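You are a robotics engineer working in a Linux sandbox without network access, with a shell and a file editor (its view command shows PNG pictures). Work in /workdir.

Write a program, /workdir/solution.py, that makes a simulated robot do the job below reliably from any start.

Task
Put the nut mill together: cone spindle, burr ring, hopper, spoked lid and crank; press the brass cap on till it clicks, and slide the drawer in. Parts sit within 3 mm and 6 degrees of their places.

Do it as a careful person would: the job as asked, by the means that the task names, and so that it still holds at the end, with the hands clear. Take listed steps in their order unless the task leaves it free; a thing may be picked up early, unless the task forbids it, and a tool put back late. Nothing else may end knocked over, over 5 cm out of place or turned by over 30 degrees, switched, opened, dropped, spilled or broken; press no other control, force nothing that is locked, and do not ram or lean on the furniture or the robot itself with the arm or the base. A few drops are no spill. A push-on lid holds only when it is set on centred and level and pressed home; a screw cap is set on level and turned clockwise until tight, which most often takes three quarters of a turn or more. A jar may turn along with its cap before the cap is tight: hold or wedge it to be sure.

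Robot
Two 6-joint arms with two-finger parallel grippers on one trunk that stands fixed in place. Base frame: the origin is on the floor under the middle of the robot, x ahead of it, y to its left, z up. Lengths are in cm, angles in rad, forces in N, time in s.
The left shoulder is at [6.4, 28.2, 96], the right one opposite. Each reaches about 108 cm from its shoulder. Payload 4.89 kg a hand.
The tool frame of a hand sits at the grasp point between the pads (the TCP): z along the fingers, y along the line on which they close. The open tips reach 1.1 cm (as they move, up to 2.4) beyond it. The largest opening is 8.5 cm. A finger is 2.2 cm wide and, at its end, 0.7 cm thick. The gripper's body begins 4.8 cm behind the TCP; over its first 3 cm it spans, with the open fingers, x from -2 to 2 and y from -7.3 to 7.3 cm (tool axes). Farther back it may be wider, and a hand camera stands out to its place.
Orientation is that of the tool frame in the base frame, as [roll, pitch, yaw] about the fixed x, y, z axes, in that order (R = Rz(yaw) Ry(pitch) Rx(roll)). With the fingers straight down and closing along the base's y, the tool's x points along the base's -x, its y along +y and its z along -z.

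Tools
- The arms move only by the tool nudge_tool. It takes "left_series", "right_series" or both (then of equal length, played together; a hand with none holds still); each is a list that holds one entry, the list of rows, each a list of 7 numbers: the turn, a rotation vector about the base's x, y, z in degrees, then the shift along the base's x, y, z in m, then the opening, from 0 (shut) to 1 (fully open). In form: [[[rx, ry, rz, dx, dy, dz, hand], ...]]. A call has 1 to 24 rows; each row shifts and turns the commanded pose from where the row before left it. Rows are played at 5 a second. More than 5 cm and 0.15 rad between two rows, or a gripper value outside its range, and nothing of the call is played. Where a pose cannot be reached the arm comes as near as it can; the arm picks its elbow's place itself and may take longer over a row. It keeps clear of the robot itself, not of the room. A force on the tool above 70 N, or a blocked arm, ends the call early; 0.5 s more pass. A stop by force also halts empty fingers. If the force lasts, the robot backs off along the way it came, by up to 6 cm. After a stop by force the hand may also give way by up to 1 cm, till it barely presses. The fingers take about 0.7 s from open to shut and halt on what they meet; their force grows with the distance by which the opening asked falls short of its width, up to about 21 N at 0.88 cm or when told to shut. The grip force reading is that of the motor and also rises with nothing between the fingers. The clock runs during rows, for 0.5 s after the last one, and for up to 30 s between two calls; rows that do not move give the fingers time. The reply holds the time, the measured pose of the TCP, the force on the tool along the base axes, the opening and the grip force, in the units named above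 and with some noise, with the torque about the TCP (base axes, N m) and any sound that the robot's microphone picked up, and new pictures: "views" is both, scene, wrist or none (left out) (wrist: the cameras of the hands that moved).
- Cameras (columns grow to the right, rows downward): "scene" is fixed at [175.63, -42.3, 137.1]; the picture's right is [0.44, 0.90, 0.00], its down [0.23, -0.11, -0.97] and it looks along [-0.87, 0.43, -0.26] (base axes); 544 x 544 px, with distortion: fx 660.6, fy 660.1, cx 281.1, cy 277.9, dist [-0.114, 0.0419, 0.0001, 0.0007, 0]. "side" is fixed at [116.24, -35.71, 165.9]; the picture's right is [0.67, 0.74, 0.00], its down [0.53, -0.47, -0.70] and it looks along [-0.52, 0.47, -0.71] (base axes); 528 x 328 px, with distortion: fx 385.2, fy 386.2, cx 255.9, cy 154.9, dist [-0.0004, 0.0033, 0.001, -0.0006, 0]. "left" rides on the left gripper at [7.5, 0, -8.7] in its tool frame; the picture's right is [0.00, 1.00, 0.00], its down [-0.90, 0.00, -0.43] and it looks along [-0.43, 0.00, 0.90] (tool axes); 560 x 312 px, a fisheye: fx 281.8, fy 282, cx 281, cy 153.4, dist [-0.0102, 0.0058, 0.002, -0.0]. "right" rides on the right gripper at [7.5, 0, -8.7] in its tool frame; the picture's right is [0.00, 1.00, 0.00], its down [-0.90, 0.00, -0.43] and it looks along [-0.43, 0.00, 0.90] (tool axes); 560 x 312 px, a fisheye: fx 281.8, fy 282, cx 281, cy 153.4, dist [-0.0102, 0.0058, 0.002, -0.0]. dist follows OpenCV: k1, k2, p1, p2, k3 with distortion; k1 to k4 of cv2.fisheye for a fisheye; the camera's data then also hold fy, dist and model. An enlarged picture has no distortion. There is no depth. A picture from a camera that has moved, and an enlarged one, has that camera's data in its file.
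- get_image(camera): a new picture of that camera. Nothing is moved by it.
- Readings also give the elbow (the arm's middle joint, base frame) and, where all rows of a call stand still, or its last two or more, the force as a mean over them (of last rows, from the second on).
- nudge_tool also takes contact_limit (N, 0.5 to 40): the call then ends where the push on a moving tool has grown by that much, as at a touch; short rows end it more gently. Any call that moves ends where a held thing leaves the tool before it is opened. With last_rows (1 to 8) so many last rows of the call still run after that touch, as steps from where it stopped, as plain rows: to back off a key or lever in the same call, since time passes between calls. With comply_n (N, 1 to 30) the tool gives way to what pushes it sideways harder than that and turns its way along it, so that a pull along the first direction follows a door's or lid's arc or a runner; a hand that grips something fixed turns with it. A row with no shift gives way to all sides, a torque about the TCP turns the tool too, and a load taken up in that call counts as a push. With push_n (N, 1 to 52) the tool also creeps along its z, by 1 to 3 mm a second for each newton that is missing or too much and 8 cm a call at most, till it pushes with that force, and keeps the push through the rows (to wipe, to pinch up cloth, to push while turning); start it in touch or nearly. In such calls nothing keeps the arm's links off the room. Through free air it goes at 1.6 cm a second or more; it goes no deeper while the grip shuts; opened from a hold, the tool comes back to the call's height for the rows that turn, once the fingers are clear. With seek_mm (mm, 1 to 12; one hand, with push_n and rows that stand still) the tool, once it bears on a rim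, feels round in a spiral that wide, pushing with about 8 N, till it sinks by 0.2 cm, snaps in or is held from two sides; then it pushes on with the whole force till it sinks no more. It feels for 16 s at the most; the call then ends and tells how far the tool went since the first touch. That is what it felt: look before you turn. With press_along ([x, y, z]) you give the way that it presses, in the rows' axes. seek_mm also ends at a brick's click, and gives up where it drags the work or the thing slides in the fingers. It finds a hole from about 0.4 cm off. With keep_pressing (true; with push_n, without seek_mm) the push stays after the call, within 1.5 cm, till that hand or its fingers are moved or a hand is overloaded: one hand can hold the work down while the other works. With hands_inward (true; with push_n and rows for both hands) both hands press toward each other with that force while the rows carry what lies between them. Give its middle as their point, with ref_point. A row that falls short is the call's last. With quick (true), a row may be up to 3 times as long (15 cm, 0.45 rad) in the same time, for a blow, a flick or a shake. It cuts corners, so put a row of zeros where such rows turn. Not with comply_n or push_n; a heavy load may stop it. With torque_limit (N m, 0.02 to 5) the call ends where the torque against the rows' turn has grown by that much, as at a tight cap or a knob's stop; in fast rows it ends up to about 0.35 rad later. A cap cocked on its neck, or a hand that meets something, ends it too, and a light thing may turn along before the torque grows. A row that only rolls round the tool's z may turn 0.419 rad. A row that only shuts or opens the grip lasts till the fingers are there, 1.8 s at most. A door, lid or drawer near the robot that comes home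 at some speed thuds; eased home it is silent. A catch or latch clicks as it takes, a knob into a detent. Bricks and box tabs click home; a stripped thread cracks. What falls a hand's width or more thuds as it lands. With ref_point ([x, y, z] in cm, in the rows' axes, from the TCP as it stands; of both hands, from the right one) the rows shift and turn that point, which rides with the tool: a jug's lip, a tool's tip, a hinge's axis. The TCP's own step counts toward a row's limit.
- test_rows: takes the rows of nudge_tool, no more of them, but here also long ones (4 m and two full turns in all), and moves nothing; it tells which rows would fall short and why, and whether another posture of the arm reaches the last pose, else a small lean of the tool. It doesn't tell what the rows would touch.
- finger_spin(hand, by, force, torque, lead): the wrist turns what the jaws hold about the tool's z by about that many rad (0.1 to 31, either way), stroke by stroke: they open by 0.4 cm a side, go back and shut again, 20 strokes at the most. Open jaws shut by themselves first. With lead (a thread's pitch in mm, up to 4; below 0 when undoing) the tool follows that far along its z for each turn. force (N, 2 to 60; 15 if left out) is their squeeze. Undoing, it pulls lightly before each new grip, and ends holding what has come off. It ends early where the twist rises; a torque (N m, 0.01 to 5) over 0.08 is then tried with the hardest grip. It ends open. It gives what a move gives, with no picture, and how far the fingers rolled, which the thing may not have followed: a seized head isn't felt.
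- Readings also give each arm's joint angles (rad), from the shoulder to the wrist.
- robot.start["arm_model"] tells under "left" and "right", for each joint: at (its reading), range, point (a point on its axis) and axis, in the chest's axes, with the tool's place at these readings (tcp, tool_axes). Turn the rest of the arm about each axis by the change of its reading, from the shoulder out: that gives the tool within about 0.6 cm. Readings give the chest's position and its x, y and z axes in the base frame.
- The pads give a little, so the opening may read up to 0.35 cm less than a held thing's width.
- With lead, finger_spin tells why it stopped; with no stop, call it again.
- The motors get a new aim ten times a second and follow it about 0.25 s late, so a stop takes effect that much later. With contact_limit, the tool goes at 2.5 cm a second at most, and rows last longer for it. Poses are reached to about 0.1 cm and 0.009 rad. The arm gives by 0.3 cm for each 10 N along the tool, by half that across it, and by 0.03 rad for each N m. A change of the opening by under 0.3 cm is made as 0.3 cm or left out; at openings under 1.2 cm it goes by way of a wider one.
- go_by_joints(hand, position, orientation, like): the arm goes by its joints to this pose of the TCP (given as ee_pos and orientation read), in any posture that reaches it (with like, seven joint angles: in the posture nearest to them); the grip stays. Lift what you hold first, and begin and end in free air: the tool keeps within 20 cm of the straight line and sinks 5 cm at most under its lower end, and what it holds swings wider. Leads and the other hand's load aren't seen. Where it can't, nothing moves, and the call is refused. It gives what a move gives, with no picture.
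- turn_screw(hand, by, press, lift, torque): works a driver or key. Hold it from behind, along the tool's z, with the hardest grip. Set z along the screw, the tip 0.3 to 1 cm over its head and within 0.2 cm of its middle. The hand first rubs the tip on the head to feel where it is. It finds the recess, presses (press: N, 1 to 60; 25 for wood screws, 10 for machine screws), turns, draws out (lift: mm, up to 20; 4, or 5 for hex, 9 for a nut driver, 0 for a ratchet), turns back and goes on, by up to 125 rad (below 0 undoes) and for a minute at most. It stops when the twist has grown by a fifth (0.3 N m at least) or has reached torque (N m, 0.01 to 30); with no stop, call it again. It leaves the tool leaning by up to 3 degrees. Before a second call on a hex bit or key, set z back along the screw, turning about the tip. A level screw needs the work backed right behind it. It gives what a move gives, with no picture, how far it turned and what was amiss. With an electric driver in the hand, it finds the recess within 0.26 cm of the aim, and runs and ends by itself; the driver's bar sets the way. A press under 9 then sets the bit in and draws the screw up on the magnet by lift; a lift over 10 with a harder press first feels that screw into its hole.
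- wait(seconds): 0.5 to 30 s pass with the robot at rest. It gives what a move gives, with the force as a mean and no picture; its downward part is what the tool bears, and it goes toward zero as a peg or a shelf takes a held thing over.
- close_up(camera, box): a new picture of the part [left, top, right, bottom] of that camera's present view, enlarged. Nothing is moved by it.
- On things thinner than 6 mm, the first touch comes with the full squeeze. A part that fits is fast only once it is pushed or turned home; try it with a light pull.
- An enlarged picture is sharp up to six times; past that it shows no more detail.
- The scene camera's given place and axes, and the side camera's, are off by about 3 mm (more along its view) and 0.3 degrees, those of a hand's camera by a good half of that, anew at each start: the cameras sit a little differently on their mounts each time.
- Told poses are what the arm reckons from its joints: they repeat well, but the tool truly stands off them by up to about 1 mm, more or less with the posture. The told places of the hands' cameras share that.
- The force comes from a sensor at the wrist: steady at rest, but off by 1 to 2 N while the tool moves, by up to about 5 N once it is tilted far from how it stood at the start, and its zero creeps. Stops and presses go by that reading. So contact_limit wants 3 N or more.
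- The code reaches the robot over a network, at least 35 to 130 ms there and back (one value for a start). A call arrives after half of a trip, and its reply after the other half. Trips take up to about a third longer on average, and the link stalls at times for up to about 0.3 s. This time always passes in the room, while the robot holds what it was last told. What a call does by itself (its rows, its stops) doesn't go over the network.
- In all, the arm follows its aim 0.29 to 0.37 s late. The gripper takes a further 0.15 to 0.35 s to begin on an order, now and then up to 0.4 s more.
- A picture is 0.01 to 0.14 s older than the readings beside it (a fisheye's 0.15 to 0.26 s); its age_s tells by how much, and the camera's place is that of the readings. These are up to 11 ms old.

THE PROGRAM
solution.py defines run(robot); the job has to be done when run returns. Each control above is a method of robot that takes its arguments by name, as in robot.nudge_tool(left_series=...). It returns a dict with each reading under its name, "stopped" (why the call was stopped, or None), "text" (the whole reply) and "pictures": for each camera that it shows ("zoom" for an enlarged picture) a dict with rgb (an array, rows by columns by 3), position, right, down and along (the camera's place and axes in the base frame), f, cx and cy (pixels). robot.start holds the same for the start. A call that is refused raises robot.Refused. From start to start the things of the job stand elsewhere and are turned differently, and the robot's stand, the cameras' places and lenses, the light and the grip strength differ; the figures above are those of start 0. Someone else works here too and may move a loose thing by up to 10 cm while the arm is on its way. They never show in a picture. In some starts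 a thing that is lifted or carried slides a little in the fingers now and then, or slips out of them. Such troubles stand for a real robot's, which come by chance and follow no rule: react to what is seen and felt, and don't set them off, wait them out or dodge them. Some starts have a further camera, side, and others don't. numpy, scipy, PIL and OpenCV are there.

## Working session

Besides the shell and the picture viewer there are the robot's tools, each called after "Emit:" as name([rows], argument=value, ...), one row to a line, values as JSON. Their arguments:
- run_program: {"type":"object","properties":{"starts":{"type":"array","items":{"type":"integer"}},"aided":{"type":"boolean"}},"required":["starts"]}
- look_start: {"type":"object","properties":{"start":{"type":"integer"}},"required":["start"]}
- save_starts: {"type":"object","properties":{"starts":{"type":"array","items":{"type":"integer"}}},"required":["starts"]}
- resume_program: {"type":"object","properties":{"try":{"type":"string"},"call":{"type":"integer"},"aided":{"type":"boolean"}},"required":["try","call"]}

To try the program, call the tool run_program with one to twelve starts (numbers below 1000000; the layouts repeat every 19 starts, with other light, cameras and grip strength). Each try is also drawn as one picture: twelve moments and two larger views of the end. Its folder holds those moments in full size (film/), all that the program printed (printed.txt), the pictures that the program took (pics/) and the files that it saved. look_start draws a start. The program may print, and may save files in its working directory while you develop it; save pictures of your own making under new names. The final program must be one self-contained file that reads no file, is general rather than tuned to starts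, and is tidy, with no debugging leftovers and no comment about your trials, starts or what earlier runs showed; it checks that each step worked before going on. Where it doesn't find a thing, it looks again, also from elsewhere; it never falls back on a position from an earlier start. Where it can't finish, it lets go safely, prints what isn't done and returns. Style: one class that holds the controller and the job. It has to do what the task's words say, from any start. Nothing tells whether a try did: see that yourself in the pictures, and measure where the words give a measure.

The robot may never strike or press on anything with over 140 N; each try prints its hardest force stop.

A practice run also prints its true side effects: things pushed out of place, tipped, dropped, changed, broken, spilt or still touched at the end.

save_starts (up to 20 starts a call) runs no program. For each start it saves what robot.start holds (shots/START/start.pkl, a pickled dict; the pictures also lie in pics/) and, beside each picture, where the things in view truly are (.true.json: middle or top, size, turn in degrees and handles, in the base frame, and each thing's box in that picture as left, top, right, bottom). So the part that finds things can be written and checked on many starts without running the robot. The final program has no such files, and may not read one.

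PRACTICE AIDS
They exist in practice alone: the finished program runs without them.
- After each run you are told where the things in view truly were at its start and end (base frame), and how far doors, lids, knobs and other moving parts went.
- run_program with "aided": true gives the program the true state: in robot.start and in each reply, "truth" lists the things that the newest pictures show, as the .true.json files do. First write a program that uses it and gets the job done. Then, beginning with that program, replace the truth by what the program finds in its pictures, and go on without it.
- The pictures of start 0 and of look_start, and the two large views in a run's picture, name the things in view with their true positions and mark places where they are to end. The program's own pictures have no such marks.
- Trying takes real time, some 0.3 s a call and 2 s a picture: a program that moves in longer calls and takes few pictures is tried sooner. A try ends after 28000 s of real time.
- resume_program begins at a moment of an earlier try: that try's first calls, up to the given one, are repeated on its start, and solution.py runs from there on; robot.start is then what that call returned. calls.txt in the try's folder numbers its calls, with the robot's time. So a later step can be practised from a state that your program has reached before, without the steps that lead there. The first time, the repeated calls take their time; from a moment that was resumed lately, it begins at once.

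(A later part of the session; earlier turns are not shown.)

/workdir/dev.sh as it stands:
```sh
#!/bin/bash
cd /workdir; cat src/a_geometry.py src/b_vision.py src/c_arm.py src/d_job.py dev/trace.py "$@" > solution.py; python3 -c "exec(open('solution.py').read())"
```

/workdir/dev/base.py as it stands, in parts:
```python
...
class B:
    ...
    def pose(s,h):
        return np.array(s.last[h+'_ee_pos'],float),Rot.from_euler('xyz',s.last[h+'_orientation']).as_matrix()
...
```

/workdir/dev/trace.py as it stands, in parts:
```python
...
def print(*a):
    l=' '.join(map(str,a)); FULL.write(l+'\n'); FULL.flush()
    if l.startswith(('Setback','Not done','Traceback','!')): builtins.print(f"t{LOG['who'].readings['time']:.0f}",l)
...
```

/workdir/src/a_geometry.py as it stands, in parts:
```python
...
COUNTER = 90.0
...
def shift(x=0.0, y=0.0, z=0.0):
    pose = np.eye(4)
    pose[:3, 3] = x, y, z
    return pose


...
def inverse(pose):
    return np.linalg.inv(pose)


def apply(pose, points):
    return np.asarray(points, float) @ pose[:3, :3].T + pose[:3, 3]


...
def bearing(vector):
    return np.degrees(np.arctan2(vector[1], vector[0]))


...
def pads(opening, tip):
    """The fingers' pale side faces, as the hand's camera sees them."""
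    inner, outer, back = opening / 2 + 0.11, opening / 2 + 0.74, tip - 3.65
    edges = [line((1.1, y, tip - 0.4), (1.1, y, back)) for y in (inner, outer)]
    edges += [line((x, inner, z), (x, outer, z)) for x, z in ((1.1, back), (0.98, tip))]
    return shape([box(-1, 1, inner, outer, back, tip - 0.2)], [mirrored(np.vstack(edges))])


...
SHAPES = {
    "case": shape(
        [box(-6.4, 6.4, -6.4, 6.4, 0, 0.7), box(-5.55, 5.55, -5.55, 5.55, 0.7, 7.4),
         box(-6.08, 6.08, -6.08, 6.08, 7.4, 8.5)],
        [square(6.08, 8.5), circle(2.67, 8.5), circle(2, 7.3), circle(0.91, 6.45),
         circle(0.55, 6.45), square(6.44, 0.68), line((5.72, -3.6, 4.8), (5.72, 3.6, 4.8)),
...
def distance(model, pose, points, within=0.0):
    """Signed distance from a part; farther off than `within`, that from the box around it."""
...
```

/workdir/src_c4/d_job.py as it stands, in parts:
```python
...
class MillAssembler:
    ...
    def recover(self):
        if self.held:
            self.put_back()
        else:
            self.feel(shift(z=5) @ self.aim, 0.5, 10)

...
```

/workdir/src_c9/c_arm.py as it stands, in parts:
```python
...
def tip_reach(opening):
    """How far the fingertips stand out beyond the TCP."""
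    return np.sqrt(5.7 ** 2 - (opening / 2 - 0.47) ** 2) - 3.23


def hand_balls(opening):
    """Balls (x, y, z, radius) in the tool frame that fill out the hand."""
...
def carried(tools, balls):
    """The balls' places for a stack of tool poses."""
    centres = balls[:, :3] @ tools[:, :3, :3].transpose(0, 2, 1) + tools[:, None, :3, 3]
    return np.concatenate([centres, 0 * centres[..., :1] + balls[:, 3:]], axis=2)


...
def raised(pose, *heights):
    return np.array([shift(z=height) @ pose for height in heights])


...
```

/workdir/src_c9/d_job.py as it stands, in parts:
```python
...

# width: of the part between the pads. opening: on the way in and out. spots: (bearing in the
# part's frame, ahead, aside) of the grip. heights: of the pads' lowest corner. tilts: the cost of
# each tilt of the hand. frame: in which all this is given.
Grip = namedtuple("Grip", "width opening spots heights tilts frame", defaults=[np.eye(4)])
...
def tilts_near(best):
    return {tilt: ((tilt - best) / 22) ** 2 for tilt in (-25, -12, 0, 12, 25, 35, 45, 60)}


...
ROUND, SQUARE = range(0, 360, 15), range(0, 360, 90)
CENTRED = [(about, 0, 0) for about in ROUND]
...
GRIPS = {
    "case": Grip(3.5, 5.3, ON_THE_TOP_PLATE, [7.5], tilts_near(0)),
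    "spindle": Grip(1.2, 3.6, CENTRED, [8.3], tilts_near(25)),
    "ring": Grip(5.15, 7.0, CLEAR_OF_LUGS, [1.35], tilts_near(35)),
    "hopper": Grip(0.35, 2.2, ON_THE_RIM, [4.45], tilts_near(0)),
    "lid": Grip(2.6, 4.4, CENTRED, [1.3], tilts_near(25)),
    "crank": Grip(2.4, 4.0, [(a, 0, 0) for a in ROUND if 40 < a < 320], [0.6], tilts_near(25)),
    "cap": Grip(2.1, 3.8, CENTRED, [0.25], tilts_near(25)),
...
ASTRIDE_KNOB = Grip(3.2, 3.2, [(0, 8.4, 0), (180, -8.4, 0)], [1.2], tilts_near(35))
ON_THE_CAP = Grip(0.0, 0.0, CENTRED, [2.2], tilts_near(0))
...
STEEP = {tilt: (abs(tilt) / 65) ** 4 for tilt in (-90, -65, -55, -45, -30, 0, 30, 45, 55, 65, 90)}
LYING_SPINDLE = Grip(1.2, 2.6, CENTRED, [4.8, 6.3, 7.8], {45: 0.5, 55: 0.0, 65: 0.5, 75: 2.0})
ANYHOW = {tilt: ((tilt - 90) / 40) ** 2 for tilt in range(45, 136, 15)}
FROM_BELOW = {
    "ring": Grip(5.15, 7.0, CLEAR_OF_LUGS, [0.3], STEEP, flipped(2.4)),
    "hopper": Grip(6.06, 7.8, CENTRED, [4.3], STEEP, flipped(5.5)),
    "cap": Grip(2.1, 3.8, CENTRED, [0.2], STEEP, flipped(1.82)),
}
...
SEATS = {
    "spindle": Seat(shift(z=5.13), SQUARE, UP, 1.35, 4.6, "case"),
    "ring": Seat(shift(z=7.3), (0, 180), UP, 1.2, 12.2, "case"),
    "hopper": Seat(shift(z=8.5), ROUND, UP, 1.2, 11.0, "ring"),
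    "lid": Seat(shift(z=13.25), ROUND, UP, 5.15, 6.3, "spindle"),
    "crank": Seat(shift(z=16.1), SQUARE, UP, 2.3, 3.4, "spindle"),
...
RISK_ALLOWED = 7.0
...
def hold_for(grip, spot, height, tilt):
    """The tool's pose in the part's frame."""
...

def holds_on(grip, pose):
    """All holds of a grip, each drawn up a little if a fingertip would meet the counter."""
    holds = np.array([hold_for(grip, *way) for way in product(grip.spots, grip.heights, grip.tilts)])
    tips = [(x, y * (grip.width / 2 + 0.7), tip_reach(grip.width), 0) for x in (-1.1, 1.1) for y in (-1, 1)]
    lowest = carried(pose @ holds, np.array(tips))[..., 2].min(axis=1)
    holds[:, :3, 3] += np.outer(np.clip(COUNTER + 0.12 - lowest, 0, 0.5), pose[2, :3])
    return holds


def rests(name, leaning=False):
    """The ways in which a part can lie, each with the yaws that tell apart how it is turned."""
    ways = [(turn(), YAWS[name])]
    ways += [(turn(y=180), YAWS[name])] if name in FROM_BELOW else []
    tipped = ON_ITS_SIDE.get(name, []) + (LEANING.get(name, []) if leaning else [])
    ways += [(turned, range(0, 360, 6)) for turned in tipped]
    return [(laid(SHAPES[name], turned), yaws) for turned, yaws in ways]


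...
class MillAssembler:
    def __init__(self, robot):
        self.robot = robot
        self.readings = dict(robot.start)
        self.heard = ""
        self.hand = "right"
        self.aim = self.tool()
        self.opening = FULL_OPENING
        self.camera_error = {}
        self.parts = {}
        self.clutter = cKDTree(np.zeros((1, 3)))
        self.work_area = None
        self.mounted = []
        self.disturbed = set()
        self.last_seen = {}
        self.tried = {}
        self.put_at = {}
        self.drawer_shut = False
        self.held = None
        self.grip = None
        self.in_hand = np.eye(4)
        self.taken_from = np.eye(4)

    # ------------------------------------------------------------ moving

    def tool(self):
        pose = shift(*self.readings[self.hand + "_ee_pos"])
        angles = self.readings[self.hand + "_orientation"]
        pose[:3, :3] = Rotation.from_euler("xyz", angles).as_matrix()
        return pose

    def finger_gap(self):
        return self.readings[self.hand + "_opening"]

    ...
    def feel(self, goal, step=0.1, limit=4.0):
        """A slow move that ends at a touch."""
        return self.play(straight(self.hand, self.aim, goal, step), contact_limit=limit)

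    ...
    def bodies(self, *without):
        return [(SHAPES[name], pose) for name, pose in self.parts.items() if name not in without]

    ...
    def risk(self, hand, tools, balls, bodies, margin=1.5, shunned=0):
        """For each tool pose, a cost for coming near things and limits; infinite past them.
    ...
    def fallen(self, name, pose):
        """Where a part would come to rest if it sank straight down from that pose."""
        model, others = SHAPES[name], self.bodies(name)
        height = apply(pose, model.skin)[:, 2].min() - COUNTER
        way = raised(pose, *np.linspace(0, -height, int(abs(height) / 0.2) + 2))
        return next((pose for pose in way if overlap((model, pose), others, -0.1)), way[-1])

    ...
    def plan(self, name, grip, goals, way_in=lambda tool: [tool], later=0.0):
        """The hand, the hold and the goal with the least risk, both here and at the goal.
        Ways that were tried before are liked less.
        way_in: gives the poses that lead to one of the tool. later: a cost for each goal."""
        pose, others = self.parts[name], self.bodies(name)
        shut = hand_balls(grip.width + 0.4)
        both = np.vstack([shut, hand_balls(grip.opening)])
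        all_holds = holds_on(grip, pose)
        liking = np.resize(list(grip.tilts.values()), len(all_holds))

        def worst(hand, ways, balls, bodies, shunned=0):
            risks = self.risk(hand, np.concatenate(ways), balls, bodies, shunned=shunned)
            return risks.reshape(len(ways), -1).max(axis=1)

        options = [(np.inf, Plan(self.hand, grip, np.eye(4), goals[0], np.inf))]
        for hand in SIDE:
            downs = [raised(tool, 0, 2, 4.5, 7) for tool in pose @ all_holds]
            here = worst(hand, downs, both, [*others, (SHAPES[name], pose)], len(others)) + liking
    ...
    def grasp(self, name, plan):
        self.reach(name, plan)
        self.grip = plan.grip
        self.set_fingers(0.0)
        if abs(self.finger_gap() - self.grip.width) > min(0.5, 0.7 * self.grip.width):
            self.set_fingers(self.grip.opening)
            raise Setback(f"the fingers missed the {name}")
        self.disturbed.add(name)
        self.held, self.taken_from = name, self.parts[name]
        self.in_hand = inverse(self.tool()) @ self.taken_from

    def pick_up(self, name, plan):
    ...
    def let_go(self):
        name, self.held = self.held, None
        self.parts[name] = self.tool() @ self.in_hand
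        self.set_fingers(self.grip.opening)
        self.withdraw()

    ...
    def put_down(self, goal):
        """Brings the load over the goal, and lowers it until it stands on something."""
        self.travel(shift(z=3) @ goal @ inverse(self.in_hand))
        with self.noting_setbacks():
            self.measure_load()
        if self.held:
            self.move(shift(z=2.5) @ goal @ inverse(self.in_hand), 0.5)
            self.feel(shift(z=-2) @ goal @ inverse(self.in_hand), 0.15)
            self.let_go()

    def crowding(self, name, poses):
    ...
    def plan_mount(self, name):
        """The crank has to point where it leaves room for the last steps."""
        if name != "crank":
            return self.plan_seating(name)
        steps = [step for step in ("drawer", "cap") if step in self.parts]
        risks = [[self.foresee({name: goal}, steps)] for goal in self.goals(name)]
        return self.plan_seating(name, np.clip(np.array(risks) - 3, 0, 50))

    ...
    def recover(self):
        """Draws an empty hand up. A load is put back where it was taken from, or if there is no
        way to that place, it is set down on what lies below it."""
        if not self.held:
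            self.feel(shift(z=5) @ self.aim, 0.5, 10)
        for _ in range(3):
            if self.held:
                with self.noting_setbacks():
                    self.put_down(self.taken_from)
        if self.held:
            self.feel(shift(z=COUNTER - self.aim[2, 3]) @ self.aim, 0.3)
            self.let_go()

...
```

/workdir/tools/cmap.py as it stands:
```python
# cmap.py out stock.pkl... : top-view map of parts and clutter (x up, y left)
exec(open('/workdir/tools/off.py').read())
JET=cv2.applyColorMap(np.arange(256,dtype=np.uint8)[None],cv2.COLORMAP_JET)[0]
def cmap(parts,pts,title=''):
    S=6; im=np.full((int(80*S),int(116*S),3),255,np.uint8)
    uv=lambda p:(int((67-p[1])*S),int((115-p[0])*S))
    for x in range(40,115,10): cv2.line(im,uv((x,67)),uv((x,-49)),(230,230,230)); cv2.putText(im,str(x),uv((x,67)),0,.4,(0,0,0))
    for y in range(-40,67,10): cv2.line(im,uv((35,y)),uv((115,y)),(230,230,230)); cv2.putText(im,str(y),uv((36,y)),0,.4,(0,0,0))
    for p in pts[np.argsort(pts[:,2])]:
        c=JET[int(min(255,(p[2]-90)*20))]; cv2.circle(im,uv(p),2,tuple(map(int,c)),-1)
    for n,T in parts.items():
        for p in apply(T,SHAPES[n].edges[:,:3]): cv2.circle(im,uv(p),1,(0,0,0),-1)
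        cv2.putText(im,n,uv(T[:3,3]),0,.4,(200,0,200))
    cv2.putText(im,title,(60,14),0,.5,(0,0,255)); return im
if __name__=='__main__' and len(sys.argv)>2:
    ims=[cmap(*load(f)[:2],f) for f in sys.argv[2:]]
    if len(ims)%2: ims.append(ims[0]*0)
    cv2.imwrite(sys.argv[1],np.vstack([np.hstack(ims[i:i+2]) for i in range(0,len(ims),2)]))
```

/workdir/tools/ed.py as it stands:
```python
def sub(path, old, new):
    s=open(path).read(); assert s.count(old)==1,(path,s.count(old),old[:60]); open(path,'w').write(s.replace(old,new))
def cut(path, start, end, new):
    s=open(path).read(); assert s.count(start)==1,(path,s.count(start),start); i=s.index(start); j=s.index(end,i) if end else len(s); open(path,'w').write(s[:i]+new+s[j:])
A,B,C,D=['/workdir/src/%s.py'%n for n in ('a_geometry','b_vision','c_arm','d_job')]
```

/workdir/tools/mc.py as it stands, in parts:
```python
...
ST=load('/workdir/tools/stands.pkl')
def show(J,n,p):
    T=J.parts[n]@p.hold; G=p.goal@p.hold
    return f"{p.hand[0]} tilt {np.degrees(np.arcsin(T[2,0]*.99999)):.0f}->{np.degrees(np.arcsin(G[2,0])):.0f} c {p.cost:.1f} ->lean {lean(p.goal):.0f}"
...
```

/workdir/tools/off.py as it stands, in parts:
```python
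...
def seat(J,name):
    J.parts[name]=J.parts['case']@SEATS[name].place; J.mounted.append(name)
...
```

```bash
cd /workdir; cat > /tmp/e.py <<'E'
exec(open('/workdir/tools/ed.py').read())
cut(D,"def holds_on(grip, pose):","def rests(",'''def holds_on(grip, model, pose):
    """The holds of a grip and their costs. A hold is drawn up a little if a fingertip would meet
    the counter, and left out if one would come down on the part."""
    ways = list(product(grip.spots, grip.heights, grip.tilts))
    holds = np.array([hold_for(grip, *way) for way in ways])
    costs = np.array([grip.heights.index(height) + grip.tilts[tilt] for _, height, tilt in ways])
    tips = np.array([(x, side * (grip.width / 2 + y), tip_reach(grip.width), 0)
                     for x in np.linspace(-1.1, 1.1, 9) for y in (0.3, 0.7) for side in (-1, 1)])
    lowest = carried(pose @ holds, tips)[..., 2].min(axis=1)
    holds[:, :3, 3] += np.outer(np.clip(COUNTER + 0.12 - lowest, 0, 0.5), pose[2, :3])
    free = distance(model, np.eye(4), carried(holds, tips)[..., :3], 1).min(axis=1) > 0.05
    return holds[free], costs[free]


''')
sub(D,'''        all_holds = holds_on(grip, pose)
        liking = np.resize(list(grip.tilts.values()), len(all_holds))
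''','''        all_holds, liking = holds_on(grip, SHAPES[name], pose)
''')
sub(D,'''    "crank": Grip(2.4, 4.0, [(a, 0, 0) for a in ROUND if 40 < a < 320], [0.6], tilts_near(25)),''','''    "crank": Grip(2.4, 4.0, CENTRED[2:-1], [0.18, 0.5], tilts_near(20)),''')
sub(D,'''# width: of the part between the pads. opening: on the way in and out. spots: (bearing in the
# part's frame, ahead, aside) of the grip. heights: of the pads' lowest corner. tilts: the cost of
# each tilt of the hand. frame: in which all this is given.''','''# width: of the part between the pads. opening: on the way in and out. spots: (bearing in the
# part's frame, ahead, aside) of the grip. heights: of the pads' lowest corner, the best first.
# tilts: the cost of each tilt of the hand. frame: in which all this is given.''')
E
python3 /tmp/e.py; cat tools/all.py; cat tools/mc.py; cat > /tmp/t.py <<'E'
exec(open('/workdir/tools/all.py').read())
G=dict(GRIPS); 
items=[(n,n,g) for n,g in G.items()]+[('astride','drawer',ASTRIDE_KNOB),('oncap','cap',ON_THE_CAP),('lying','spindle',LYING_SPINDLE)]+[('below'+n,n,g) for n,g in FROM_BELOW.items()]+[('steep'+n,n,G[n]._replace(tilts=STEEP)) for n in ('ring','hopper','lid','crank','cap','drawer')]
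for lab,n,g in items:
    ways=list(product(g.spots,g.heights,g.tilts)); H=np.array([hold_for(g,*w) for w in ways])
    h,c=holds_on(g,SHAPES[n],shift(z=110))
    keep=[any(np.allclose(a,b) for b in h) for a in H]
    lost=[w for w,k in zip(ways,keep) if not k]
    print(lab,len(h),'/',len(ways),sorted(set(w[2] for w in lost)))
    if lab=='crank':
        for t in g.tilts: print('  ',t,[w[0][0] for w,k in zip(ways,keep) if k and w[2]==t and w[1]<0.3],sum(k for w,k in zip(ways,keep) if w[2]==t and w[1]>0.3))
E
timeout 500 python3 /tmp/t.py; grep -h "PLAN case" runs/0[23]*/log.txt | awk '{print $8}' | sort | uniq -c
```

```text
# everything for offline work: exec this
exec(open('/workdir/tools/cmap.py').read().split("if __name__")[0])
def unpack(vs): return [View(dict(rgb=cv2.imdecode(v['jpg'],1),f=v['focal'],cx=v['centre'][0],cy=v['centre'][1]),v['camera'],v['balls']) for v in vs]
def views_of(f): return unpack(load(f))
# mc.py seed n [parts...]: random fallen poses -> does make_ready converge?
exec(open('/workdir/tools/all.py').read())
ST=load('/workdir/tools/stands.pkl')
def show(J,n,p):
    T=J.parts[n]@p.hold; G=p.goal@p.hold
    return f"{p.hand[0]} tilt {np.degrees(np.arcsin(T[2,0]*.99999)):.0f}->{np.degrees(np.arcsin(G[2,0])):.0f} c {p.cost:.1f} ->lean {lean(p.goal):.0f}"
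def scene(L,name,rng,wi=None):
    J=job(L); J.parts=dict(ST[L][0]); J.clutter=cKDTree(ST[L][1]); J.work_area=ST[L][2]
    for n in list(SEATS)[:list(SEATS).index(name)]:
        if n=='crank': J.parts[n]=J.plan_mount(n).goal; J.mounted.append(n)
        else: seat(J,n)
    a,b=J.parts[name][:3,3].copy(),J.parts['case'][:3,3]; R=rests(name); m=SHAPES[name]
    wi=rng.integers(len(R)) if wi is None else wi
    while True:
        p=a+(b-a)*rng.uniform(0,0.9)+rng.normal(0,4,3)
        T=shift(p[0],p[1],90)@turn(z=rng.uniform(0,360))@R[wi][0]
        if J.room_around(apply(T,m.skin),set(J.parts)-{name}).min()>0.1 and not overlap((m,T),J.bodies(name)) and cv2.pointPolygonTest(J.work_area,(p[0],p[1]),True)>-3: break
    J.parts[name]=T; return J
def trial(J,name):
    log=[]
    def relay(n,p):
        log.append('relay '+show(J,n,p))
        if np.isinf(p.cost): raise Setback('inf')
        J.parts[n]=p.goal; log.append(p.cost)
    J.relay=relay
    def shove(n,p):
        log.append('SHOVE '+show(J,n,p)+str((p.goal-J.parts[n])[:2,3]))
        if np.isinf(p.cost): raise Setback('inf')
        J.parts[n]=shift(*(p.goal-J.parts[n])[:3,3]*6/7)@J.parts[n]; log.append(p.cost)
    J.shove=shove
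    try: J.make_ready(name); p=J.plan_mount(name); log.append('mount '+show(J,name,p)); log.append(p.cost)
    except Setback as e: log.append(str(e)); log.append(np.inf)
    return max(x for x in log if not isinstance(x,str)),[x for x in log if isinstance(x,str)]
if __name__=='__main__' and len(sys.argv)>2:
    for k in ([int(x) for x in sys.argv[1].split(',')] if ',' in sys.argv[1] else range(int(sys.argv[1]),int(sys.argv[1])+int(sys.argv[2]))):
        rng=np.random.default_rng(k); names=sys.argv[3:] or list(SEATS); name=names[k%len(names)]; L=int(rng.integers(19))
        J=scene(L,name,rng); T=J.parts[name]; t=time.time()
        gap=J.room_around(apply(T,SHAPES[name].skin),set(J.parts)-{name}).min()
        c,log=trial(J,name)
        print('BAD' if np.isinf(c) else 'hi ' if c>14 else 'ok ',k,L,name,'lean %.0f gap %.1f'%(lean(T),gap),' | '.join(log),'%.0fs'%(time.time()-t))
case 16 / 32 [-25, -12, 12, 25]
spindle 192 / 192 []
ring 112 / 112 []
hopper 288 / 384 [-25, 25]
lid 192 / 192 []
crank 250 / 336 [-25, -12, 0, 12, 25, 35, 45, 60]
   -25 [30, 45, 135, 150, 165, 180, 195, 210, 225, 315, 330] 21
   -12 [30, 135, 150, 165, 180, 195, 210, 225, 330] 21
   0 [165, 180, 195] 21
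   12 [30, 45, 150, 165, 180, 195, 210, 315, 330] 21
   25 [30, 45, 135, 150, 165, 180, 195, 210, 225, 315, 330] 21
   35 [30, 45, 60, 135, 150, 165, 180, 195, 210, 225, 300, 315, 330] 21
   45 [30, 45, 60, 135, 150, 165, 180, 195, 210, 225, 300, 315, 330] 21
   60 [30, 45, 60, 135, 150, 165, 180, 195, 210, 225, 300, 315, 330] 21
cap 192 / 192 []
drawer 6 / 6 []
astride 16 / 16 []
oncap 192 / 192 []
lying 288 / 288 []
belowring 154 / 154 []
belowhopper 264 / 264 []
belowcap 264 / 264 []
steepring 154 / 154 []
steephopper 528 / 528 []
steeplid 264 / 264 []
steepcrank 364 / 462 [-90, -65, -55, -45, -30, 0, 30, 45, 55, 65, 90]
steepcap 264 / 264 []
steepdrawer 33 / 33 []
      7 -0->-0
      2 -0->0
      2 -12->-12
      6 0->0
      2 12->12
```

```bash
cd /workdir; cat > /tmp/e.py <<'E'
exec(open('/workdir/tools/ed.py').read())
cut(D,"def holds_on(grip, model, pose):","def rests(",'''def holds_on(grip, pose):
    """All holds of a grip, each drawn up a little if a fingertip would meet the counter, and
    their costs."""
    ways = list(product(grip.spots, grip.heights, grip.tilts))
    holds = np.array([hold_for(grip, *way) for way in ways])
    tips = [(x, y * (grip.width / 2 + 0.7), tip_reach(grip.width), 0) for x in (-1.1, 1.1) for y in (-1, 1)]
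    lowest = carried(pose @ holds, np.array(tips))[..., 2].min(axis=1)
    holds[:, :3, 3] += np.outer(np.clip(COUNTER + 0.12 - lowest, 0, 0.5), pose[2, :3])
    return holds, [1.5 * grip.heights.index(height) + grip.tilts[tilt] for _, height, tilt in ways]


''')
sub(D,"holds_on(grip, SHAPES[name], pose)","holds_on(grip, pose)")
sub(D,"CENTRED, [4.8, 6.3, 7.8], {45","CENTRED, [6.3, 4.8, 7.8], {45")
E
python3 /tmp/e.py; cat > /tmp/t.py <<'E'
exec(open('/workdir/tools/mc.py').read().split("if __name__")[0])
for L in range(19):
    J=job(L); J.parts=dict(ST[L][0]); J.clutter=cKDTree(ST[L][1]); J.work_area=ST[L][2]
    for n in list(SEATS)[:4]: seat(J,n)
    t=time.time(); p=J.plan_mount('crank'); H=p.hold
    low=apply(H,[(x,0,tip_reach(2.4)) for x in (-1.1,1.1)])[:,2].min()
    print(L,show(J,'crank',p),'about %.0f low %.2f'%((bearing(H[:3,1])+90)%360,low),'%.0fs'%(time.time()-t))
E
timeout 550 python3 -u /tmp/t.py
```

```text
0 l tilt 12->12 c 4.0 ->lean 0 about 45 low 0.18 3s
1 l tilt 25->25 c 2.4 ->lean 0 about 180 low 0.18 2s
2 l tilt 12->12 c 3.6 ->lean 0 about 150 low 0.18 2s
3 l tilt 25->25 c 2.5 ->lean 0 about 45 low 0.18 2s
4 l tilt 25->25 c 3.3 ->lean 0 about 45 low 0.18 3s
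5 l tilt 25->25 c 2.5 ->lean 0 about 330 low 0.18 3s
6 l tilt 25->25 c 3.6 ->lean 0 about 30 low 0.18 2s
7 l tilt 35->35 c 3.1 ->lean 0 about 30 low 0.18 2s
8 l tilt 35->35 c 3.1 ->lean 0 about 60 low 0.18 3s
9 l tilt 25->25 c 2.4 ->lean 0 about 180 low 0.18 4s
10 l tilt 25->25 c 2.4 ->lean 0 about 180 low 0.18 2s
11 r tilt 25->25 c 2.5 ->lean 0 about 330 low 0.18 3s
12 l tilt 25->25 c 2.5 ->lean 0 about 195 low 0.18 2s
13 l tilt 25->25 c 2.4 ->lean 0 about 180 low 0.18 4s
14 l tilt 25->25 c 2.8 ->lean 0 about 225 low 0.18 2s
15 r tilt 25->25 c 2.5 ->lean 0 about 315 low 0.18 4s
16 l tilt 25->25 c 3.6 ->lean 0 about 30 low 0.18 2s
17 l tilt 25->25 c 2.7 ->lean 0 about 60 low 0.18 2s
18 r tilt 25->25 c 2.5 ->lean 0 about 30 low 0.18 6s
```

```bash
cd /workdir; cat > /tmp/e.py <<'E'
exec(open('/workdir/tools/ed.py').read())
sub(D,"""        self.taken_from = np.eye(4)
""","""        self.taken_from = np.eye(4)
        self.taken_by = np.eye(4)
""")
sub(D,"""        self.held, self.taken_from = name, self.parts[name]
        self.in_hand = inverse(self.tool()) @ self.taken_from
""","""        self.held, self.taken_from, self.taken_by = name, self.parts[name], self.tool()
        self.in_hand = inverse(self.taken_by) @ self.taken_from
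""")
sub(D,"""            self.feel(shift(z=-2) @ goal @ inverse(self.in_hand), 0.15)
            self.let_go()
""","""            self.feel(shift(z=-7) @ goal @ inverse(self.in_hand), 0.15)
            self.let_go()

    def put_back(self):
        \"\"\"A load that has swung too far for the hand to follow is set down as it hangs.\"\"\"
        goal, balls = self.taken_from, hand_balls(self.finger_gap())
        tools = raised(goal @ inverse(self.in_hand), 0.5, 3)
        if self.risk(self.hand, tools, balls, self.bodies(self.held)).max() > 3 * RISK_ALLOWED:
            goal = self.fallen(self.held, shift(z=10) @ self.taken_by @ self.in_hand)
        self.put_down(goal)
""")
sub(D,"""                    self.put_down(self.taken_from)
""","""                    self.put_back()
""")
E
python3 /tmp/e.py; ./dev.sh; rm -f log.txt
```

```text
(no output)
```

Emit:
run_program(starts=[105,125,126,127,128,129,130,131,132])

```text
start 105: the program ran to its end; ended at 733 s after 344 calls; force stops 0; side effects: none; picture: runs/033_start105/film.png
truly, at the start (base frame, cm): nut mill case middle [67.1, 12.3, 94.2], turned -109.0 degrees; cone spindle middle [72.8, 27.4, 97.1], turned -82.0 degrees; burr ring middle [53.1, 11.5, 91.2], turned -126.0 degrees; hopper middle [62.7, -3.2, 92.7], turned -84.0 degrees; spoked lid middle [60.8, -18.0, 91.3], turned 82.0 degrees; crank middle [59.5, 47.7, 92.0], turned -95.0 degrees; mill drawer middle [57.6, 29.9, 92.2], turned -102.0 degrees; brass cap middle [49.2, 45.9, 90.9], turned 134.0 degrees; teaspoon middle [78.5, -12.0, 90.7], turned -82.0 degrees; spindle block middle [72.8, 27.4, 90.9], turned -82.0 degrees; dried date middle [80.2, 4.4, 91.5], turned -95.0 degrees; kitchen scale tare button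 middle [88.4, -16.5, 91.9], slid to -0.0 (shut 0.0, open 0.2)
truly, at the end (base frame, cm): nut mill case middle [67.1, 12.3, 94.2], turned -109.0 degrees; cone spindle middle [67.0, 12.3, 101.7], turned -106.0 degrees; burr ring middle [67.1, 12.4, 98.5], turned -109.0 degrees; hopper middle [67.0, 12.4, 101.2], turned -89.0 degrees; spoked lid middle [67.0, 12.4, 104.6], turned 78.0 degrees; crank middle [65.8, 8.3, 107.8], turned -106.0 degrees; mill drawer middle [64.6, 13.2, 93.2], turned -109.0 degrees; brass cap middle [67.0, 12.3, 108.3], turned 129.0 degrees
truly, parts that move: kitchen scale tare button slides from 0 (shut) to 2 (open) mm: -0 at the start, -0 to -0 on the way, -0 at the end
t186 !SLIP ring at [53.11 11.49 93.02] yaw 143.6 lean 0.1 case [67.13 12.33] heard 
t186 Setback: the ring slipped out of the fingers.

start 125: the program ran to its end; ended at 909 s after 444 calls; force stops 0; side effects: none; picture: runs/033_start125/film.png
truly, at the start (base frame, cm): nut mill case middle [60.4, -3.0, 94.2], turned 172.0 degrees; cone spindle middle [77.8, 7.6, 97.1], turned -92.0 degrees; burr ring middle [75.9, -6.2, 91.2], turned -103.0 degrees; hopper middle [71.8, -22.8, 92.7], turned -62.0 degrees; spoked lid middle [55.2, -22.6, 91.3], turned -40.0 degrees; crank middle [68.8, 27.6, 92.0], turned 30.0 degrees; mill drawer middle [59.6, 12.4, 92.2], turned -81.0 degrees; brass cap middle [63.3, 35.5, 90.9], turned 74.0 degrees
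truly, at the end (base frame, cm): nut mill case middle [60.4, -3.0, 94.2], turned 172.0 degrees; cone spindle middle [60.5, -3.0, 101.7], turned -98.0 degrees; burr ring middle [60.4, -3.0, 98.5], turned 172.0 degrees; hopper middle [60.4, -3.0, 101.2], turned -57.0 degrees; spoked lid middle [60.5, -3.0, 104.6], turned -38.0 degrees; crank middle [64.7, -3.5, 107.8], turned -8.0 degrees; mill drawer middle [60.7, -0.5, 93.2], turned 172.0 degrees; brass cap middle [60.6, -3.0, 108.3], turned 78.0 degrees
truly, parts that move: hanging ring turns from -80 (shut) to 80 (open) degrees: -0 at the start, -0 to -0 on the way, -0 at the end; kitchen scale tare button slides from 0 (shut) to 2 (open) mm: -0 at the start, -0 to -0 on the way, -0 at the end
t426 Setback: the cap is not where it was.
t673 Setback: the drawer is not where it was.
t777 Setback: the drawer is not where it was.

start 126: the program ran to its end; ended at 945 s after 454 calls; force stops 0; side effects: none; picture: runs/033_start126/film.png
truly, at the start (base frame, cm): nut mill case middle [69.7, 6.5, 94.2], turned -54.0 degrees; cone spindle middle [84.6, 14.3, 97.1], turned -102.0 degrees; burr ring middle [64.9, -10.0, 91.2], turned -147.0 degrees; hopper middle [83.1, -15.5, 92.7], turned 93.0 degrees; spoked lid middle [70.8, -21.0, 91.3], turned 87.0 degrees; crank middle [78.1, 25.7, 92.0], turned -159.0 degrees; mill drawer middle [66.2, 24.0, 92.2], turned -1.0 degrees; brass cap middle [85.3, 35.9, 90.9], turned -102.0 degrees
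truly, at the end (base frame, cm): nut mill case middle [69.7, 6.5, 94.2], turned -54.0 degrees; cone spindle middle [69.7, 6.5, 101.7], turned -143.0 degrees; burr ring middle [69.7, 6.5, 98.5], turned 126.0 degrees; hopper middle [69.7, 6.5, 101.2], turned 99.0 degrees; spoked lid middle [69.7, 6.5, 104.6], turned 96.0 degrees; crank middle [73.0, 9.1, 107.8], turned 37.0 degrees; mill drawer middle [67.6, 5.0, 93.2], turned -54.0 degrees; brass cap middle [69.7, 6.6, 108.3], turned -107.0 degrees
truly, parts that move: hanging ring turns from -80 (shut) to 80 (open) degrees: -0 at the start, -0 to -0 on the way, -0 at the end; kitchen scale tare button slides from 0 (shut) to 2 (open) mm: -0 at the start, -0 to -0 on the way, -0 at the end
t424 !SLIP crank at [80.62 27.28 92.94] yaw -136.8 lean 1.4 case [69.68  6.4 ] heard 
t424 Setback: the crank slipped out of the fingers.
t584 !SLIP crank at [82.5  28.25 93.14] yaw -155.3 lean 0.9 case [69.43  6.71] heard 
t584 Setback: the crank slipped out of the fingers.

start 127: the program ran to its end; ended at 610 s after 269 calls; force stops 0; side effects: none; picture: runs/033_start127/film.png
truly, at the start (base frame, cm): nut mill case middle [63.9, 4.7, 94.2], turned -93.0 degrees; cone spindle middle [72.0, 17.2, 97.1], turned -95.0 degrees; burr ring middle [49.4, -7.3, 91.2], turned 117.0 degrees; hopper middle [61.3, -11.8, 92.7], turned -99.0 degrees; spoked lid middle [64.8, -26.0, 91.3], turned -157.0 degrees; crank middle [56.4, 26.7, 92.0], turned -106.0 degrees; mill drawer middle [50.2, 10.2, 92.2], turned 172.0 degrees; brass cap middle [54.6, 35.9, 90.9], turned -73.0 degrees; teaspoon middle [78.5, -22.0, 90.7], turned -82.0 degrees; dried date middle [80.2, -5.6, 91.5], turned -95.0 degrees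; dried date middle [82.3, -5.7, 91.4], turned -88.0 degrees
truly, at the end (base frame, cm): nut mill case middle [63.9, 4.7, 94.2], turned -93.0 degrees; cone spindle middle [63.9, 4.6, 101.7], turned -94.0 degrees; burr ring middle [63.9, 4.7, 98.5], turned 87.0 degrees; hopper middle [63.9, 4.7, 101.2], turned -101.0 degrees; spoked lid middle [63.9, 4.7, 104.6], turned -154.0 degrees; crank middle [63.6, 0.4, 107.8], turned -94.0 degrees; mill drawer middle [61.3, 4.7, 93.2], turned -93.0 degrees; brass cap middle [63.9, 4.6, 108.3], turned -76.0 degrees
truly, parts that move: hanging ring turns from -80 (shut) to 80 (open) degrees: -0 at the start, -0 to -0 on the way, -0 at the end; kitchen scale tare button slides from 0 (shut) to 2 (open) mm: -0 at the start, -0 to -0 on the way, -0 at the end

start 128: the program ran to its end; ended at 558 s after 268 calls; force stops 0; side effects: none; picture: runs/033_start128/film.png
truly, at the start (base frame, cm): nut mill case middle [71.3, -6.5, 94.2], turned -105.0 degrees; cone spindle middle [84.3, 10.4, 97.1], turned -108.0 degrees; burr ring middle [58.0, -9.8, 91.2], turned -65.0 degrees; hopper middle [77.9, -28.7, 92.7], turned 19.0 degrees; spoked lid middle [62.9, -29.0, 91.3], turned 93.0 degrees; crank middle [87.4, 20.2, 92.0], turned 166.0 degrees; mill drawer middle [66.8, 17.9, 92.2], turned -70.0 degrees; brass cap middle [74.8, 29.5, 90.9], turned 113.0 degrees
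truly, at the end (base frame, cm): nut mill case middle [71.3, -6.5, 94.2], turned -105.0 degrees; cone spindle middle [71.3, -6.5, 101.7], turned -108.0 degrees; burr ring middle [71.3, -6.5, 98.5], turned -105.0 degrees; hopper middle [71.3, -6.6, 101.2], turned 21.0 degrees; spoked lid middle [71.3, -6.6, 104.6], turned 92.0 degrees; crank middle [72.6, -2.5, 107.8], turned 72.0 degrees; mill drawer middle [68.8, -5.9, 93.2], turned -105.0 degrees; brass cap middle [71.3, -6.5, 108.3], turned 111.0 degrees
truly, parts that move: hanging ring turns from -80 (shut) to 80 (open) degrees: -0 at the start, -0 to -0 on the way, -0 at the end; kitchen scale tare button slides from 0 (shut) to 2 (open) mm: -0 at the start, -0 to -0 on the way, -0 at the end

start 129: the program ran to its end; ended at 775 s after 349 calls; force stops 0; side effects: none; picture: runs/033_start129/film.png
truly, at the start (base frame, cm): nut mill case middle [64.7, -2.8, 94.2], turned 164.0 degrees; cone spindle middle [75.9, 15.2, 97.1], turned -97.0 degrees; burr ring middle [52.6, -30.4, 91.2], turned 103.0 degrees; hopper middle [73.3, -17.7, 92.7], turned -91.0 degrees; spoked lid middle [63.7, -31.2, 91.3], turned -18.0 degrees; crank middle [60.4, 10.2, 92.0], turned -16.0 degrees; mill drawer middle [63.0, 29.9, 92.2], turned 63.0 degrees; brass cap middle [60.5, 18.2, 90.9], turned 169.0 degrees; spindle block middle [75.9, 15.2, 90.9], turned -97.0 degrees; teaspoon middle [83.5, -27.0, 90.7], turned -82.0 degrees
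truly, at the end (base frame, cm): nut mill case middle [64.8, -2.9, 94.2], turned -177.0 degrees; cone spindle middle [64.8, -2.9, 101.7], turned -93.0 degrees; burr ring middle [64.8, -2.8, 98.5], turned -177.0 degrees; hopper middle [64.8, -2.8, 101.2], turned -72.0 degrees; spoked lid middle [64.8, -2.9, 104.6], turned -17.0 degrees; crank middle [69.0, -3.1, 107.8], turned -3.0 degrees; mill drawer middle [64.7, -0.3, 93.2], turned -177.0 degrees; brass cap middle [64.9, -2.9, 108.3], turned 165.0 degrees
truly, parts that move: hanging ring turns from -80 (shut) to 80 (open) degrees: -0 at the start, -0 to -0 on the way, -0 at the end; kitchen scale tare button slides from 0 (shut) to 2 (open) mm: -0 at the start, -0 to -0 on the way, -0 at the end
t413 Setback: the crank is not where it was.

start 130: the program ran to its end; ended at 570 s after 268 calls; force stops 0; side effects: none; picture: runs/033_start130/film.png
truly, at the start (base frame, cm): nut mill case middle [87.7, 17.7, 94.2], turned -86.0 degrees; cone spindle middle [93.7, 33.5, 97.1], turned -111.0 degrees; burr ring middle [72.0, 10.5, 91.2], turned 97.0 degrees; hopper middle [89.1, 2.0, 92.7], turned -93.0 degrees; spoked lid middle [75.4, -9.6, 91.3], turned -157.0 degrees; crank middle [73.5, 52.0, 92.0], turned -124.0 degrees; mill drawer middle [78.4, 37.4, 92.2], turned -72.0 degrees; brass cap middle [72.6, 20.7, 90.9], turned 49.0 degrees
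truly, at the end (base frame, cm): nut mill case middle [87.7, 17.7, 94.2], turned -86.0 degrees; cone spindle middle [87.7, 17.7, 101.7], turned -87.0 degrees; burr ring middle [87.8, 17.7, 98.5], turned 94.0 degrees; hopper middle [87.8, 17.7, 101.2], turned -90.0 degrees; spoked lid middle [87.8, 17.7, 104.6], turned -148.0 degrees; crank middle [87.9, 13.5, 107.8], turned -87.0 degrees; mill drawer middle [85.2, 17.6, 93.2], turned -86.0 degrees; brass cap middle [87.7, 17.6, 108.3], turned 52.0 degrees
truly, parts that move: kitchen scale tare button slides from 0 (shut) to 2 (open) mm: -0 at the start, -0 to -0 on the way, -0 at the end

start 131: the program ran to its end; ended at 570 s after 279 calls; force stops 0; side effects: none; picture: runs/033_start131/film.png
truly, at the start (base frame, cm): nut mill case middle [77.9, 17.6, 94.2], turned 170.0 degrees; cone spindle middle [83.4, 31.5, 97.1], turned -86.0 degrees; burr ring middle [80.0, -10.5, 91.2], turned 169.0 degrees; hopper middle [74.5, 2.0, 92.7], turned -91.0 degrees; spoked lid middle [60.6, -6.6, 91.3], turned -46.0 degrees; crank middle [77.1, 44.5, 92.0], turned 152.0 degrees; mill drawer middle [62.2, 27.0, 92.2], turned 176.0 degrees; brass cap middle [64.9, 45.0, 90.9], turned -56.0 degrees
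truly, at the end (base frame, cm): nut mill case middle [75.5, 17.7, 94.2], turned -170.0 degrees; cone spindle middle [75.5, 17.7, 101.7], turned -79.0 degrees; burr ring middle [75.4, 17.7, 98.5], turned -171.0 degrees; hopper middle [75.5, 17.7, 101.2], turned -82.0 degrees; spoked lid middle [75.5, 17.7, 104.6], turned -53.0 degrees; crank middle [71.4, 16.9, 107.8], turned -169.0 degrees; mill drawer middle [75.1, 20.3, 93.2], turned -170.0 degrees; brass cap middle [75.5, 17.7, 108.3], turned -59.0 degrees
truly, parts that move: kitchen scale tare button slides from 0 (shut) to 2 (open) mm: -0 at the start, -0 to -0 on the way, -0 at the end

start 132: the program ran to its end; ended at 592 s after 272 calls; force stops 0; side effects: none; picture: runs/033_start132/film.png
truly, at the start (base frame, cm): nut mill case middle [68.3, -3.3, 94.2], turned -68.0 degrees; cone spindle middle [68.0, 17.3, 97.1], turned -73.0 degrees; burr ring middle [53.7, -6.3, 91.2], turned -29.0 degrees; hopper middle [72.2, -26.2, 92.7], turned -148.0 degrees; spoked lid middle [57.1, -27.4, 91.3], turned 28.0 degrees; crank middle [63.2, 26.8, 92.0], turned -7.0 degrees; mill drawer middle [55.3, 14.9, 92.2], turned -17.0 degrees; brass cap middle [78.7, 10.8, 90.9], turned -95.0 degrees; spindle block middle [68.0, 17.3, 90.9], turned -73.0 degrees; teaspoon middle [83.5, -27.0, 90.7], turned -82.0 degrees
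truly, at the end (base frame, cm): nut mill case middle [68.3, -3.3, 94.2], turned -68.0 degrees; cone spindle middle [68.3, -3.4, 101.7], turned -66.0 degrees; burr ring middle [68.3, -3.2, 98.5], turned -68.0 degrees; hopper middle [68.3, -3.3, 101.2], turned -139.0 degrees; spoked lid middle [68.3, -3.4, 104.6], turned 25.0 degrees; crank middle [70.0, -7.3, 107.8], turned -67.0 degrees; mill drawer middle [65.9, -4.2, 93.2], turned -68.0 degrees; brass cap middle [68.3, -3.5, 108.3], turned -101.0 degrees
truly, parts that move: hanging ring turns from -80 (shut) to 80 (open) degrees: -0 at the start, -0 to -0 on the way, -0 at the end; kitchen scale tare button slides from 0 (shut) to 2 (open) mm: -0 at the start, -0 to -0 on the way, -0 at the end
```

```bash
cd /workdir; grep -v "MEM\|far " runs/033_start126/log.txt | cut -c1-170 | awk '/PLAN crank/{f=1} f{print; n++} n>50{exit}' | grep -v "^   \(case\|spindle\|ring\|hopper\|lid\|block\|cap\|drawer\)"; echo ====; grep -v "MEM\|far " runs/033_start125/log.txt | cut -c1-170 | awk '/PLAN drawer/{f=1} f{print}'| grep -v "^   \(case\|spindle\|ring\|hopper\|lid\|block\|cap\|crank\)"
```

```text
PLAN crank t400 left head 51->246 tilt 25->25 cost 2.6 goal [ 69.71   6.45 106.1 ] yaw 36.2 lean 0.0
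   fit078 crank sup 0.87 [81.88 27.18 90.04] yaw -159.6 lean 0.0 d [0.16 0.17 0.04] r [-0.    0.   -0.14]
   fit079 crank sup 0.98 [81.91 27.24 90.05] yaw -159.5 lean 0.0 d [0.02 0.06 0.01] r [ 0.   -0.    0.12]
   fit080 crank sup 0.98 [81.91 27.23 92.97] yaw -159.6 lean 1.7 d [ 0.05 -0.07 -0.12] r [ 0.9  -1.3  -0.17]
!SLIP crank at [80.62 27.28 92.94] yaw -136.8 lean 1.4 case [69.68  6.4 ] heard 
Setback: the crank slipped out of the fingers.
EXAM 1 crank guess [82.67 28.03 89.93] yaw -155.6 lean 1.0 -> 0.81 [82.76 28.08 90.  ] yaw -155.8 lean 0.9
STOCK cpu 128.6 t 534.9 {'left': array([0.1 , 0.2 , 0.18]), 'right': array([ 0.03, -0.01,  0.27])}
   crank [82.76 28.08 90.  ] yaw -155.8 lean 0.9
PLAN crank t535 left head 174->-84 tilt 12->12 cost 2.8 goal [ 69.46   6.76 106.1 ] yaw -53.6 lean 0.0
   fit081 crank sup 0.93 [82.61 28.24 90.11] yaw -155.4 lean 0.9 d [-0.15  0.16  0.11] r [-0.   -0.    0.38]
   fit082 crank sup 0.91 [82.58 28.25 90.11] yaw -155.3 lean 0.9 d [-0.03  0.01 -0.  ] r [-0.   -0.    0.16]
!SLIP crank at [82.5  28.25 93.14] yaw -155.3 lean 0.9 case [69.43  6.71] heard 
Setback: the crank slipped out of the fingers.
EXAM 2 crank guess [82.73 28.13 90.  ] yaw -154.8 lean 1.1 -> 0.82 [82.83 28.14 90.03] yaw -155.0 lean 0.6
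STOCK cpu 93.5 t 692.8 {'left': array([0.1 , 0.2 , 0.18]), 'right': array([ 0.03, -0.01,  0.27])}
   crank [82.83 28.14 90.03] yaw -155.0 lean 0.6
PLAN crank t693 left head 250->81 tilt 11->12 cost 2.8 goal [ 69.47   6.77 106.1 ] yaw 36.3 lean 0.0
   fit083 crank sup 0.89 [82.71 28.16 90.15] yaw -154.9 lean 0.6 d [-0.12  0.02  0.12] r [-0.   -0.    0.05]
   fit084 crank sup 0.89 [82.73 28.11 90.08] yaw -155.1 lean 0.6 d [ 0.02 -0.04 -0.06] r [-0.   -0.   -0.16]
   fit085 crank sup 0.87 [82.71 28.08 93.18] yaw -155.4 lean 1.3 d [ 0.04 -0.02  0.04] r [ 0.28 -0.86 -0.38]
   fit086 crank sup 0.82 [82.69 28.1  93.16] yaw -155.7 lean 1.8 d [0.02 0.   0.72] r [ 1.14 -0.23 -0.59]
   fit087 crank sup 0.68 [82.84 28.37 92.53] yaw -155.9 lean 1.9 d [0.17 0.27 0.89] r [ 0.49 -1.48 -0.86]
   fit088 crank sup 0.81 [82.68 28.05 93.24] yaw -155.7 lean 1.0 d [0.08 0.14 0.41] r [ 9.64 -3.59 -0.65]
   fit089 crank sup 0.82 [82.71 28.09 93.19] yaw -155.9 lean 2.2 d [-0.03 -0.19  0.31] r [-7.91  2.85 -0.76]
   fit090 crank sup 0.66 [82.69 28.05 93.  ] yaw -155.6 lean 4.5 d [0.16 0.33 0.13] r [13.8  -5.57 -0.49]
   fit091 crank sup 0.59 [82.87 28.56 92.88] yaw -156.1 lean 15.7 d [ 0.07  0.1  -0.07] r [-4.58  1.88  0.11]
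   fit092 crank sup 0.46 [82.56 27.72 93.18] yaw -155.7 lean 13.8 d [0.1  0.18 0.25] r [14.63 -5.37  0.13]
   fit093 crank sup 0.47 [82.9  28.57 93.29] yaw -158.6 lean 29.2 d [ 0.04 -0.05  0.23] r [-1.61 -0.13  0.2 ]
   fit094 crank sup 0.95 [ 69.09   4.8  109.46] yaw 36.5 lean 0.2 d [-0.05 -0.02  0.01] r [-0.1   0.17  0.11]
   fit095 spindle sup 0.94 [69.67  6.65 95.14] yaw 36.9 lean 0.1 d [ 0.23 -0.09  0.01] r [ 0.15 -0.04  0.55]
   fit096 spindle sup 0.96 [69.67  6.67 95.14] yaw 36.9 lean 0.1 d [0.   0.02 0.  ] r [ 0.08 -0.   -0.  ]
   t772 [4.0] stop=in row 6 (left hand): touch p [ 69.58   6.45 108.86] off [-0.03  0.02  0.31] F [0.1, 0.9, 0.7] T [-0.13, 0.03, 0.01] op 2.48
   fit097 case sup 0.97 [69.67  6.6  89.94] yaw -143.6 lean 0.0 d [-0.    0.01 -0.07] r [ 0.    0.   -0.12]
   fit098 crank sup 0.94 [ 69.72   6.66 106.24] yaw 37.1 lean 5.7 d [0.06 0.01 0.07] r [-5.14  1.76  0.58]
====
PLAN drawer t608 left head 9->262 tilt 25->25 cost 3.3 goal [61.16  2.27 91.13] yaw 82.2 lean 0.0
   fit115 drawer sup 1.00 [61.67 12.73 89.97] yaw -171.1 lean 0.0 d [ 0.01 -0.04 -0.03] r [ 0.   -0.    0.05]
   fit116 drawer sup 0.96 [61.68 12.73 90.01] yaw -171.2 lean 0.0 d [0.01 0.01 0.04] r [ 0.   -0.   -0.04]
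   fit117 drawer sup 0.96 [61.69 12.69 92.97] yaw -171.2 lean 0.3 d [ 0.04 -0.04  0.02] r [ 0.05 -0.29 -0.06]
   fit118 drawer sup 0.94 [62.25 10.54 94.1 ] yaw 82.6 lean 0.4 d [-0.01 -0.01 -0.02] r [-0.31 -0.16  0.13]
   fit119 drawer sup 0.95 [62.25 10.54 94.1 ] yaw 82.6 lean 0.4 d [-0.01 -0.01  0.68] r [-0.37 -0.11  0.12]
   fit120 drawer sup 0.52 [62.27 10.67 92.5 ] yaw 82.1 lean 3.3 d [ 0.02  0.12 -0.12] r [ 3.01 -0.45 -0.36]
   fit121 drawer sup 0.95 [62.25 10.53 94.11] yaw 82.6 lean 0.6 d [ 0.06  0.46 -0.13] r [ 9.3  -1.41  0.2 ]
   fit122 drawer sup 0.95 [62.25 10.55 94.1 ] yaw 82.6 lean 0.4 d [-0.08 -0.54  0.61] r [-9.98  1.14  0.05]
   fit123 drawer sup 0.53 [62.14  9.62 94.64] yaw 82.1 lean 19.3 d [ 0.01 -0.05 -0.1 ] r [ 0.45 -0.05 -0.31]
   fit124 drawer sup 0.51 [62.42 11.61 93.31] yaw 82.6 lean 18.4 d [ 0.01 -0.06  0.05] r [-1.79  0.14 -0.04]
   fit125 drawer sup 0.51 [62.09  9.58 94.54] yaw 82.3 lean 19.8 d [-0.    0.21 -0.76] r [10.03 -0.49 -0.38]
   fit126 drawer sup 0.50 [62.48 12.06 93.34] yaw 82.7 lean 25.8 d [-0.01 -0.24  0.2 ] r [-4.4  0.5 -0. ]
   fit127 case sup 0.92 [60.44 -2.93 90.13] yaw 82.2 lean 0.0 d [-0.   -0.06  0.14] r [ 0.   -0.    0.03]
   t663 [4.0] stop=in row 24 (left hand): touch p [61.89  6.39 94.86] off [ 0.36  1.99 -0.05] F [-0.2, 0.3, -1.1] T [-0.1, 0.13, -0.08] op 7.21
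PLAN drawer t669 left head 262->262 tilt 45->45 cost 0.7 goal [60.35 -3.63 91.1 ] yaw 82.2 lean 0.0
   fit128 drawer sup 0.53 [61.51  4.45 91.16] yaw 82.1 lean 0.2 d [ 0.02  0.49 -0.06] r [-0.   -0.   -0.05]
Setback: the drawer is not where it was.
STOCK cpu 24.5 t 742.5 {'left': array([ 0.21, -0.04, -0.05]), 'right': array([-0.1 , -0.05,  0.24])}
   drawer [61.6   4.   91.22] yaw 81.8 lean 0.2
PLAN drawer t742 left head 262->262 tilt 45->45 cost 0.7 goal [60.42 -3.57 91.1 ] yaw 81.8 lean 0.0
   fit129 drawer sup 0.55 [61.48  4.4  91.18] yaw 81.9 lean 0.2 d [-0.12  0.39 -0.04] r [-0.   -0.    0.16]
   fit130 drawer sup 0.53 [61.49  4.48 91.06] yaw 81.7 lean 0.2 d [ 0.01  0.08 -0.12] r [-0.   -0.   -0.29]
Setback: the drawer is not where it was.
STOCK cpu 26.2 t 846.7 {'left': array([ 0.21, -0.04, -0.05]), 'right': array([-0.1 , -0.05,  0.24])}
   drawer [61.46  4.39 91.06] yaw 82.0 lean 0.2
PLAN drawer t847 left head 262->262 tilt 45->45 cost 0.7 goal [60.41 -3.59 90.97] yaw 81.9 lean 0.0
   fit131 drawer sup 0.64 [61.49  4.43 90.97] yaw 81.5 lean 0.2 d [ 0.03  0.04 -0.08] r [-0.  -0.  -0.5]
   fit132 drawer sup 0.63 [61.5   4.46 90.91] yaw 81.6 lean 0.2 d [ 0.01  0.03 -0.06] r [-0.   -0.    0.11]
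   t898 [6] stop=in row 20 (left hand): touch p [61.65  6.25 94.53] off [0.04 1.25 0.01] F [1.8, 2.0, -0.3] T [-0.16, 0.19, -0.12] op 3.16
   fit133 case sup 0.94 [60.45 -2.99 90.01] yaw 82.3 lean 0.0 d [-0.06 -0.09  0.01] r [ 0.   -0.    0.36]
   fit134 drawer sup 0.73 [60.53 -2.33 90.97] yaw 82.3 lean 0.0 d [-0.   -0.01 -0.01] r [-0.    0.    0.04]
SEAT drawer [ 0.06  0.   -0.01] 0.0
```

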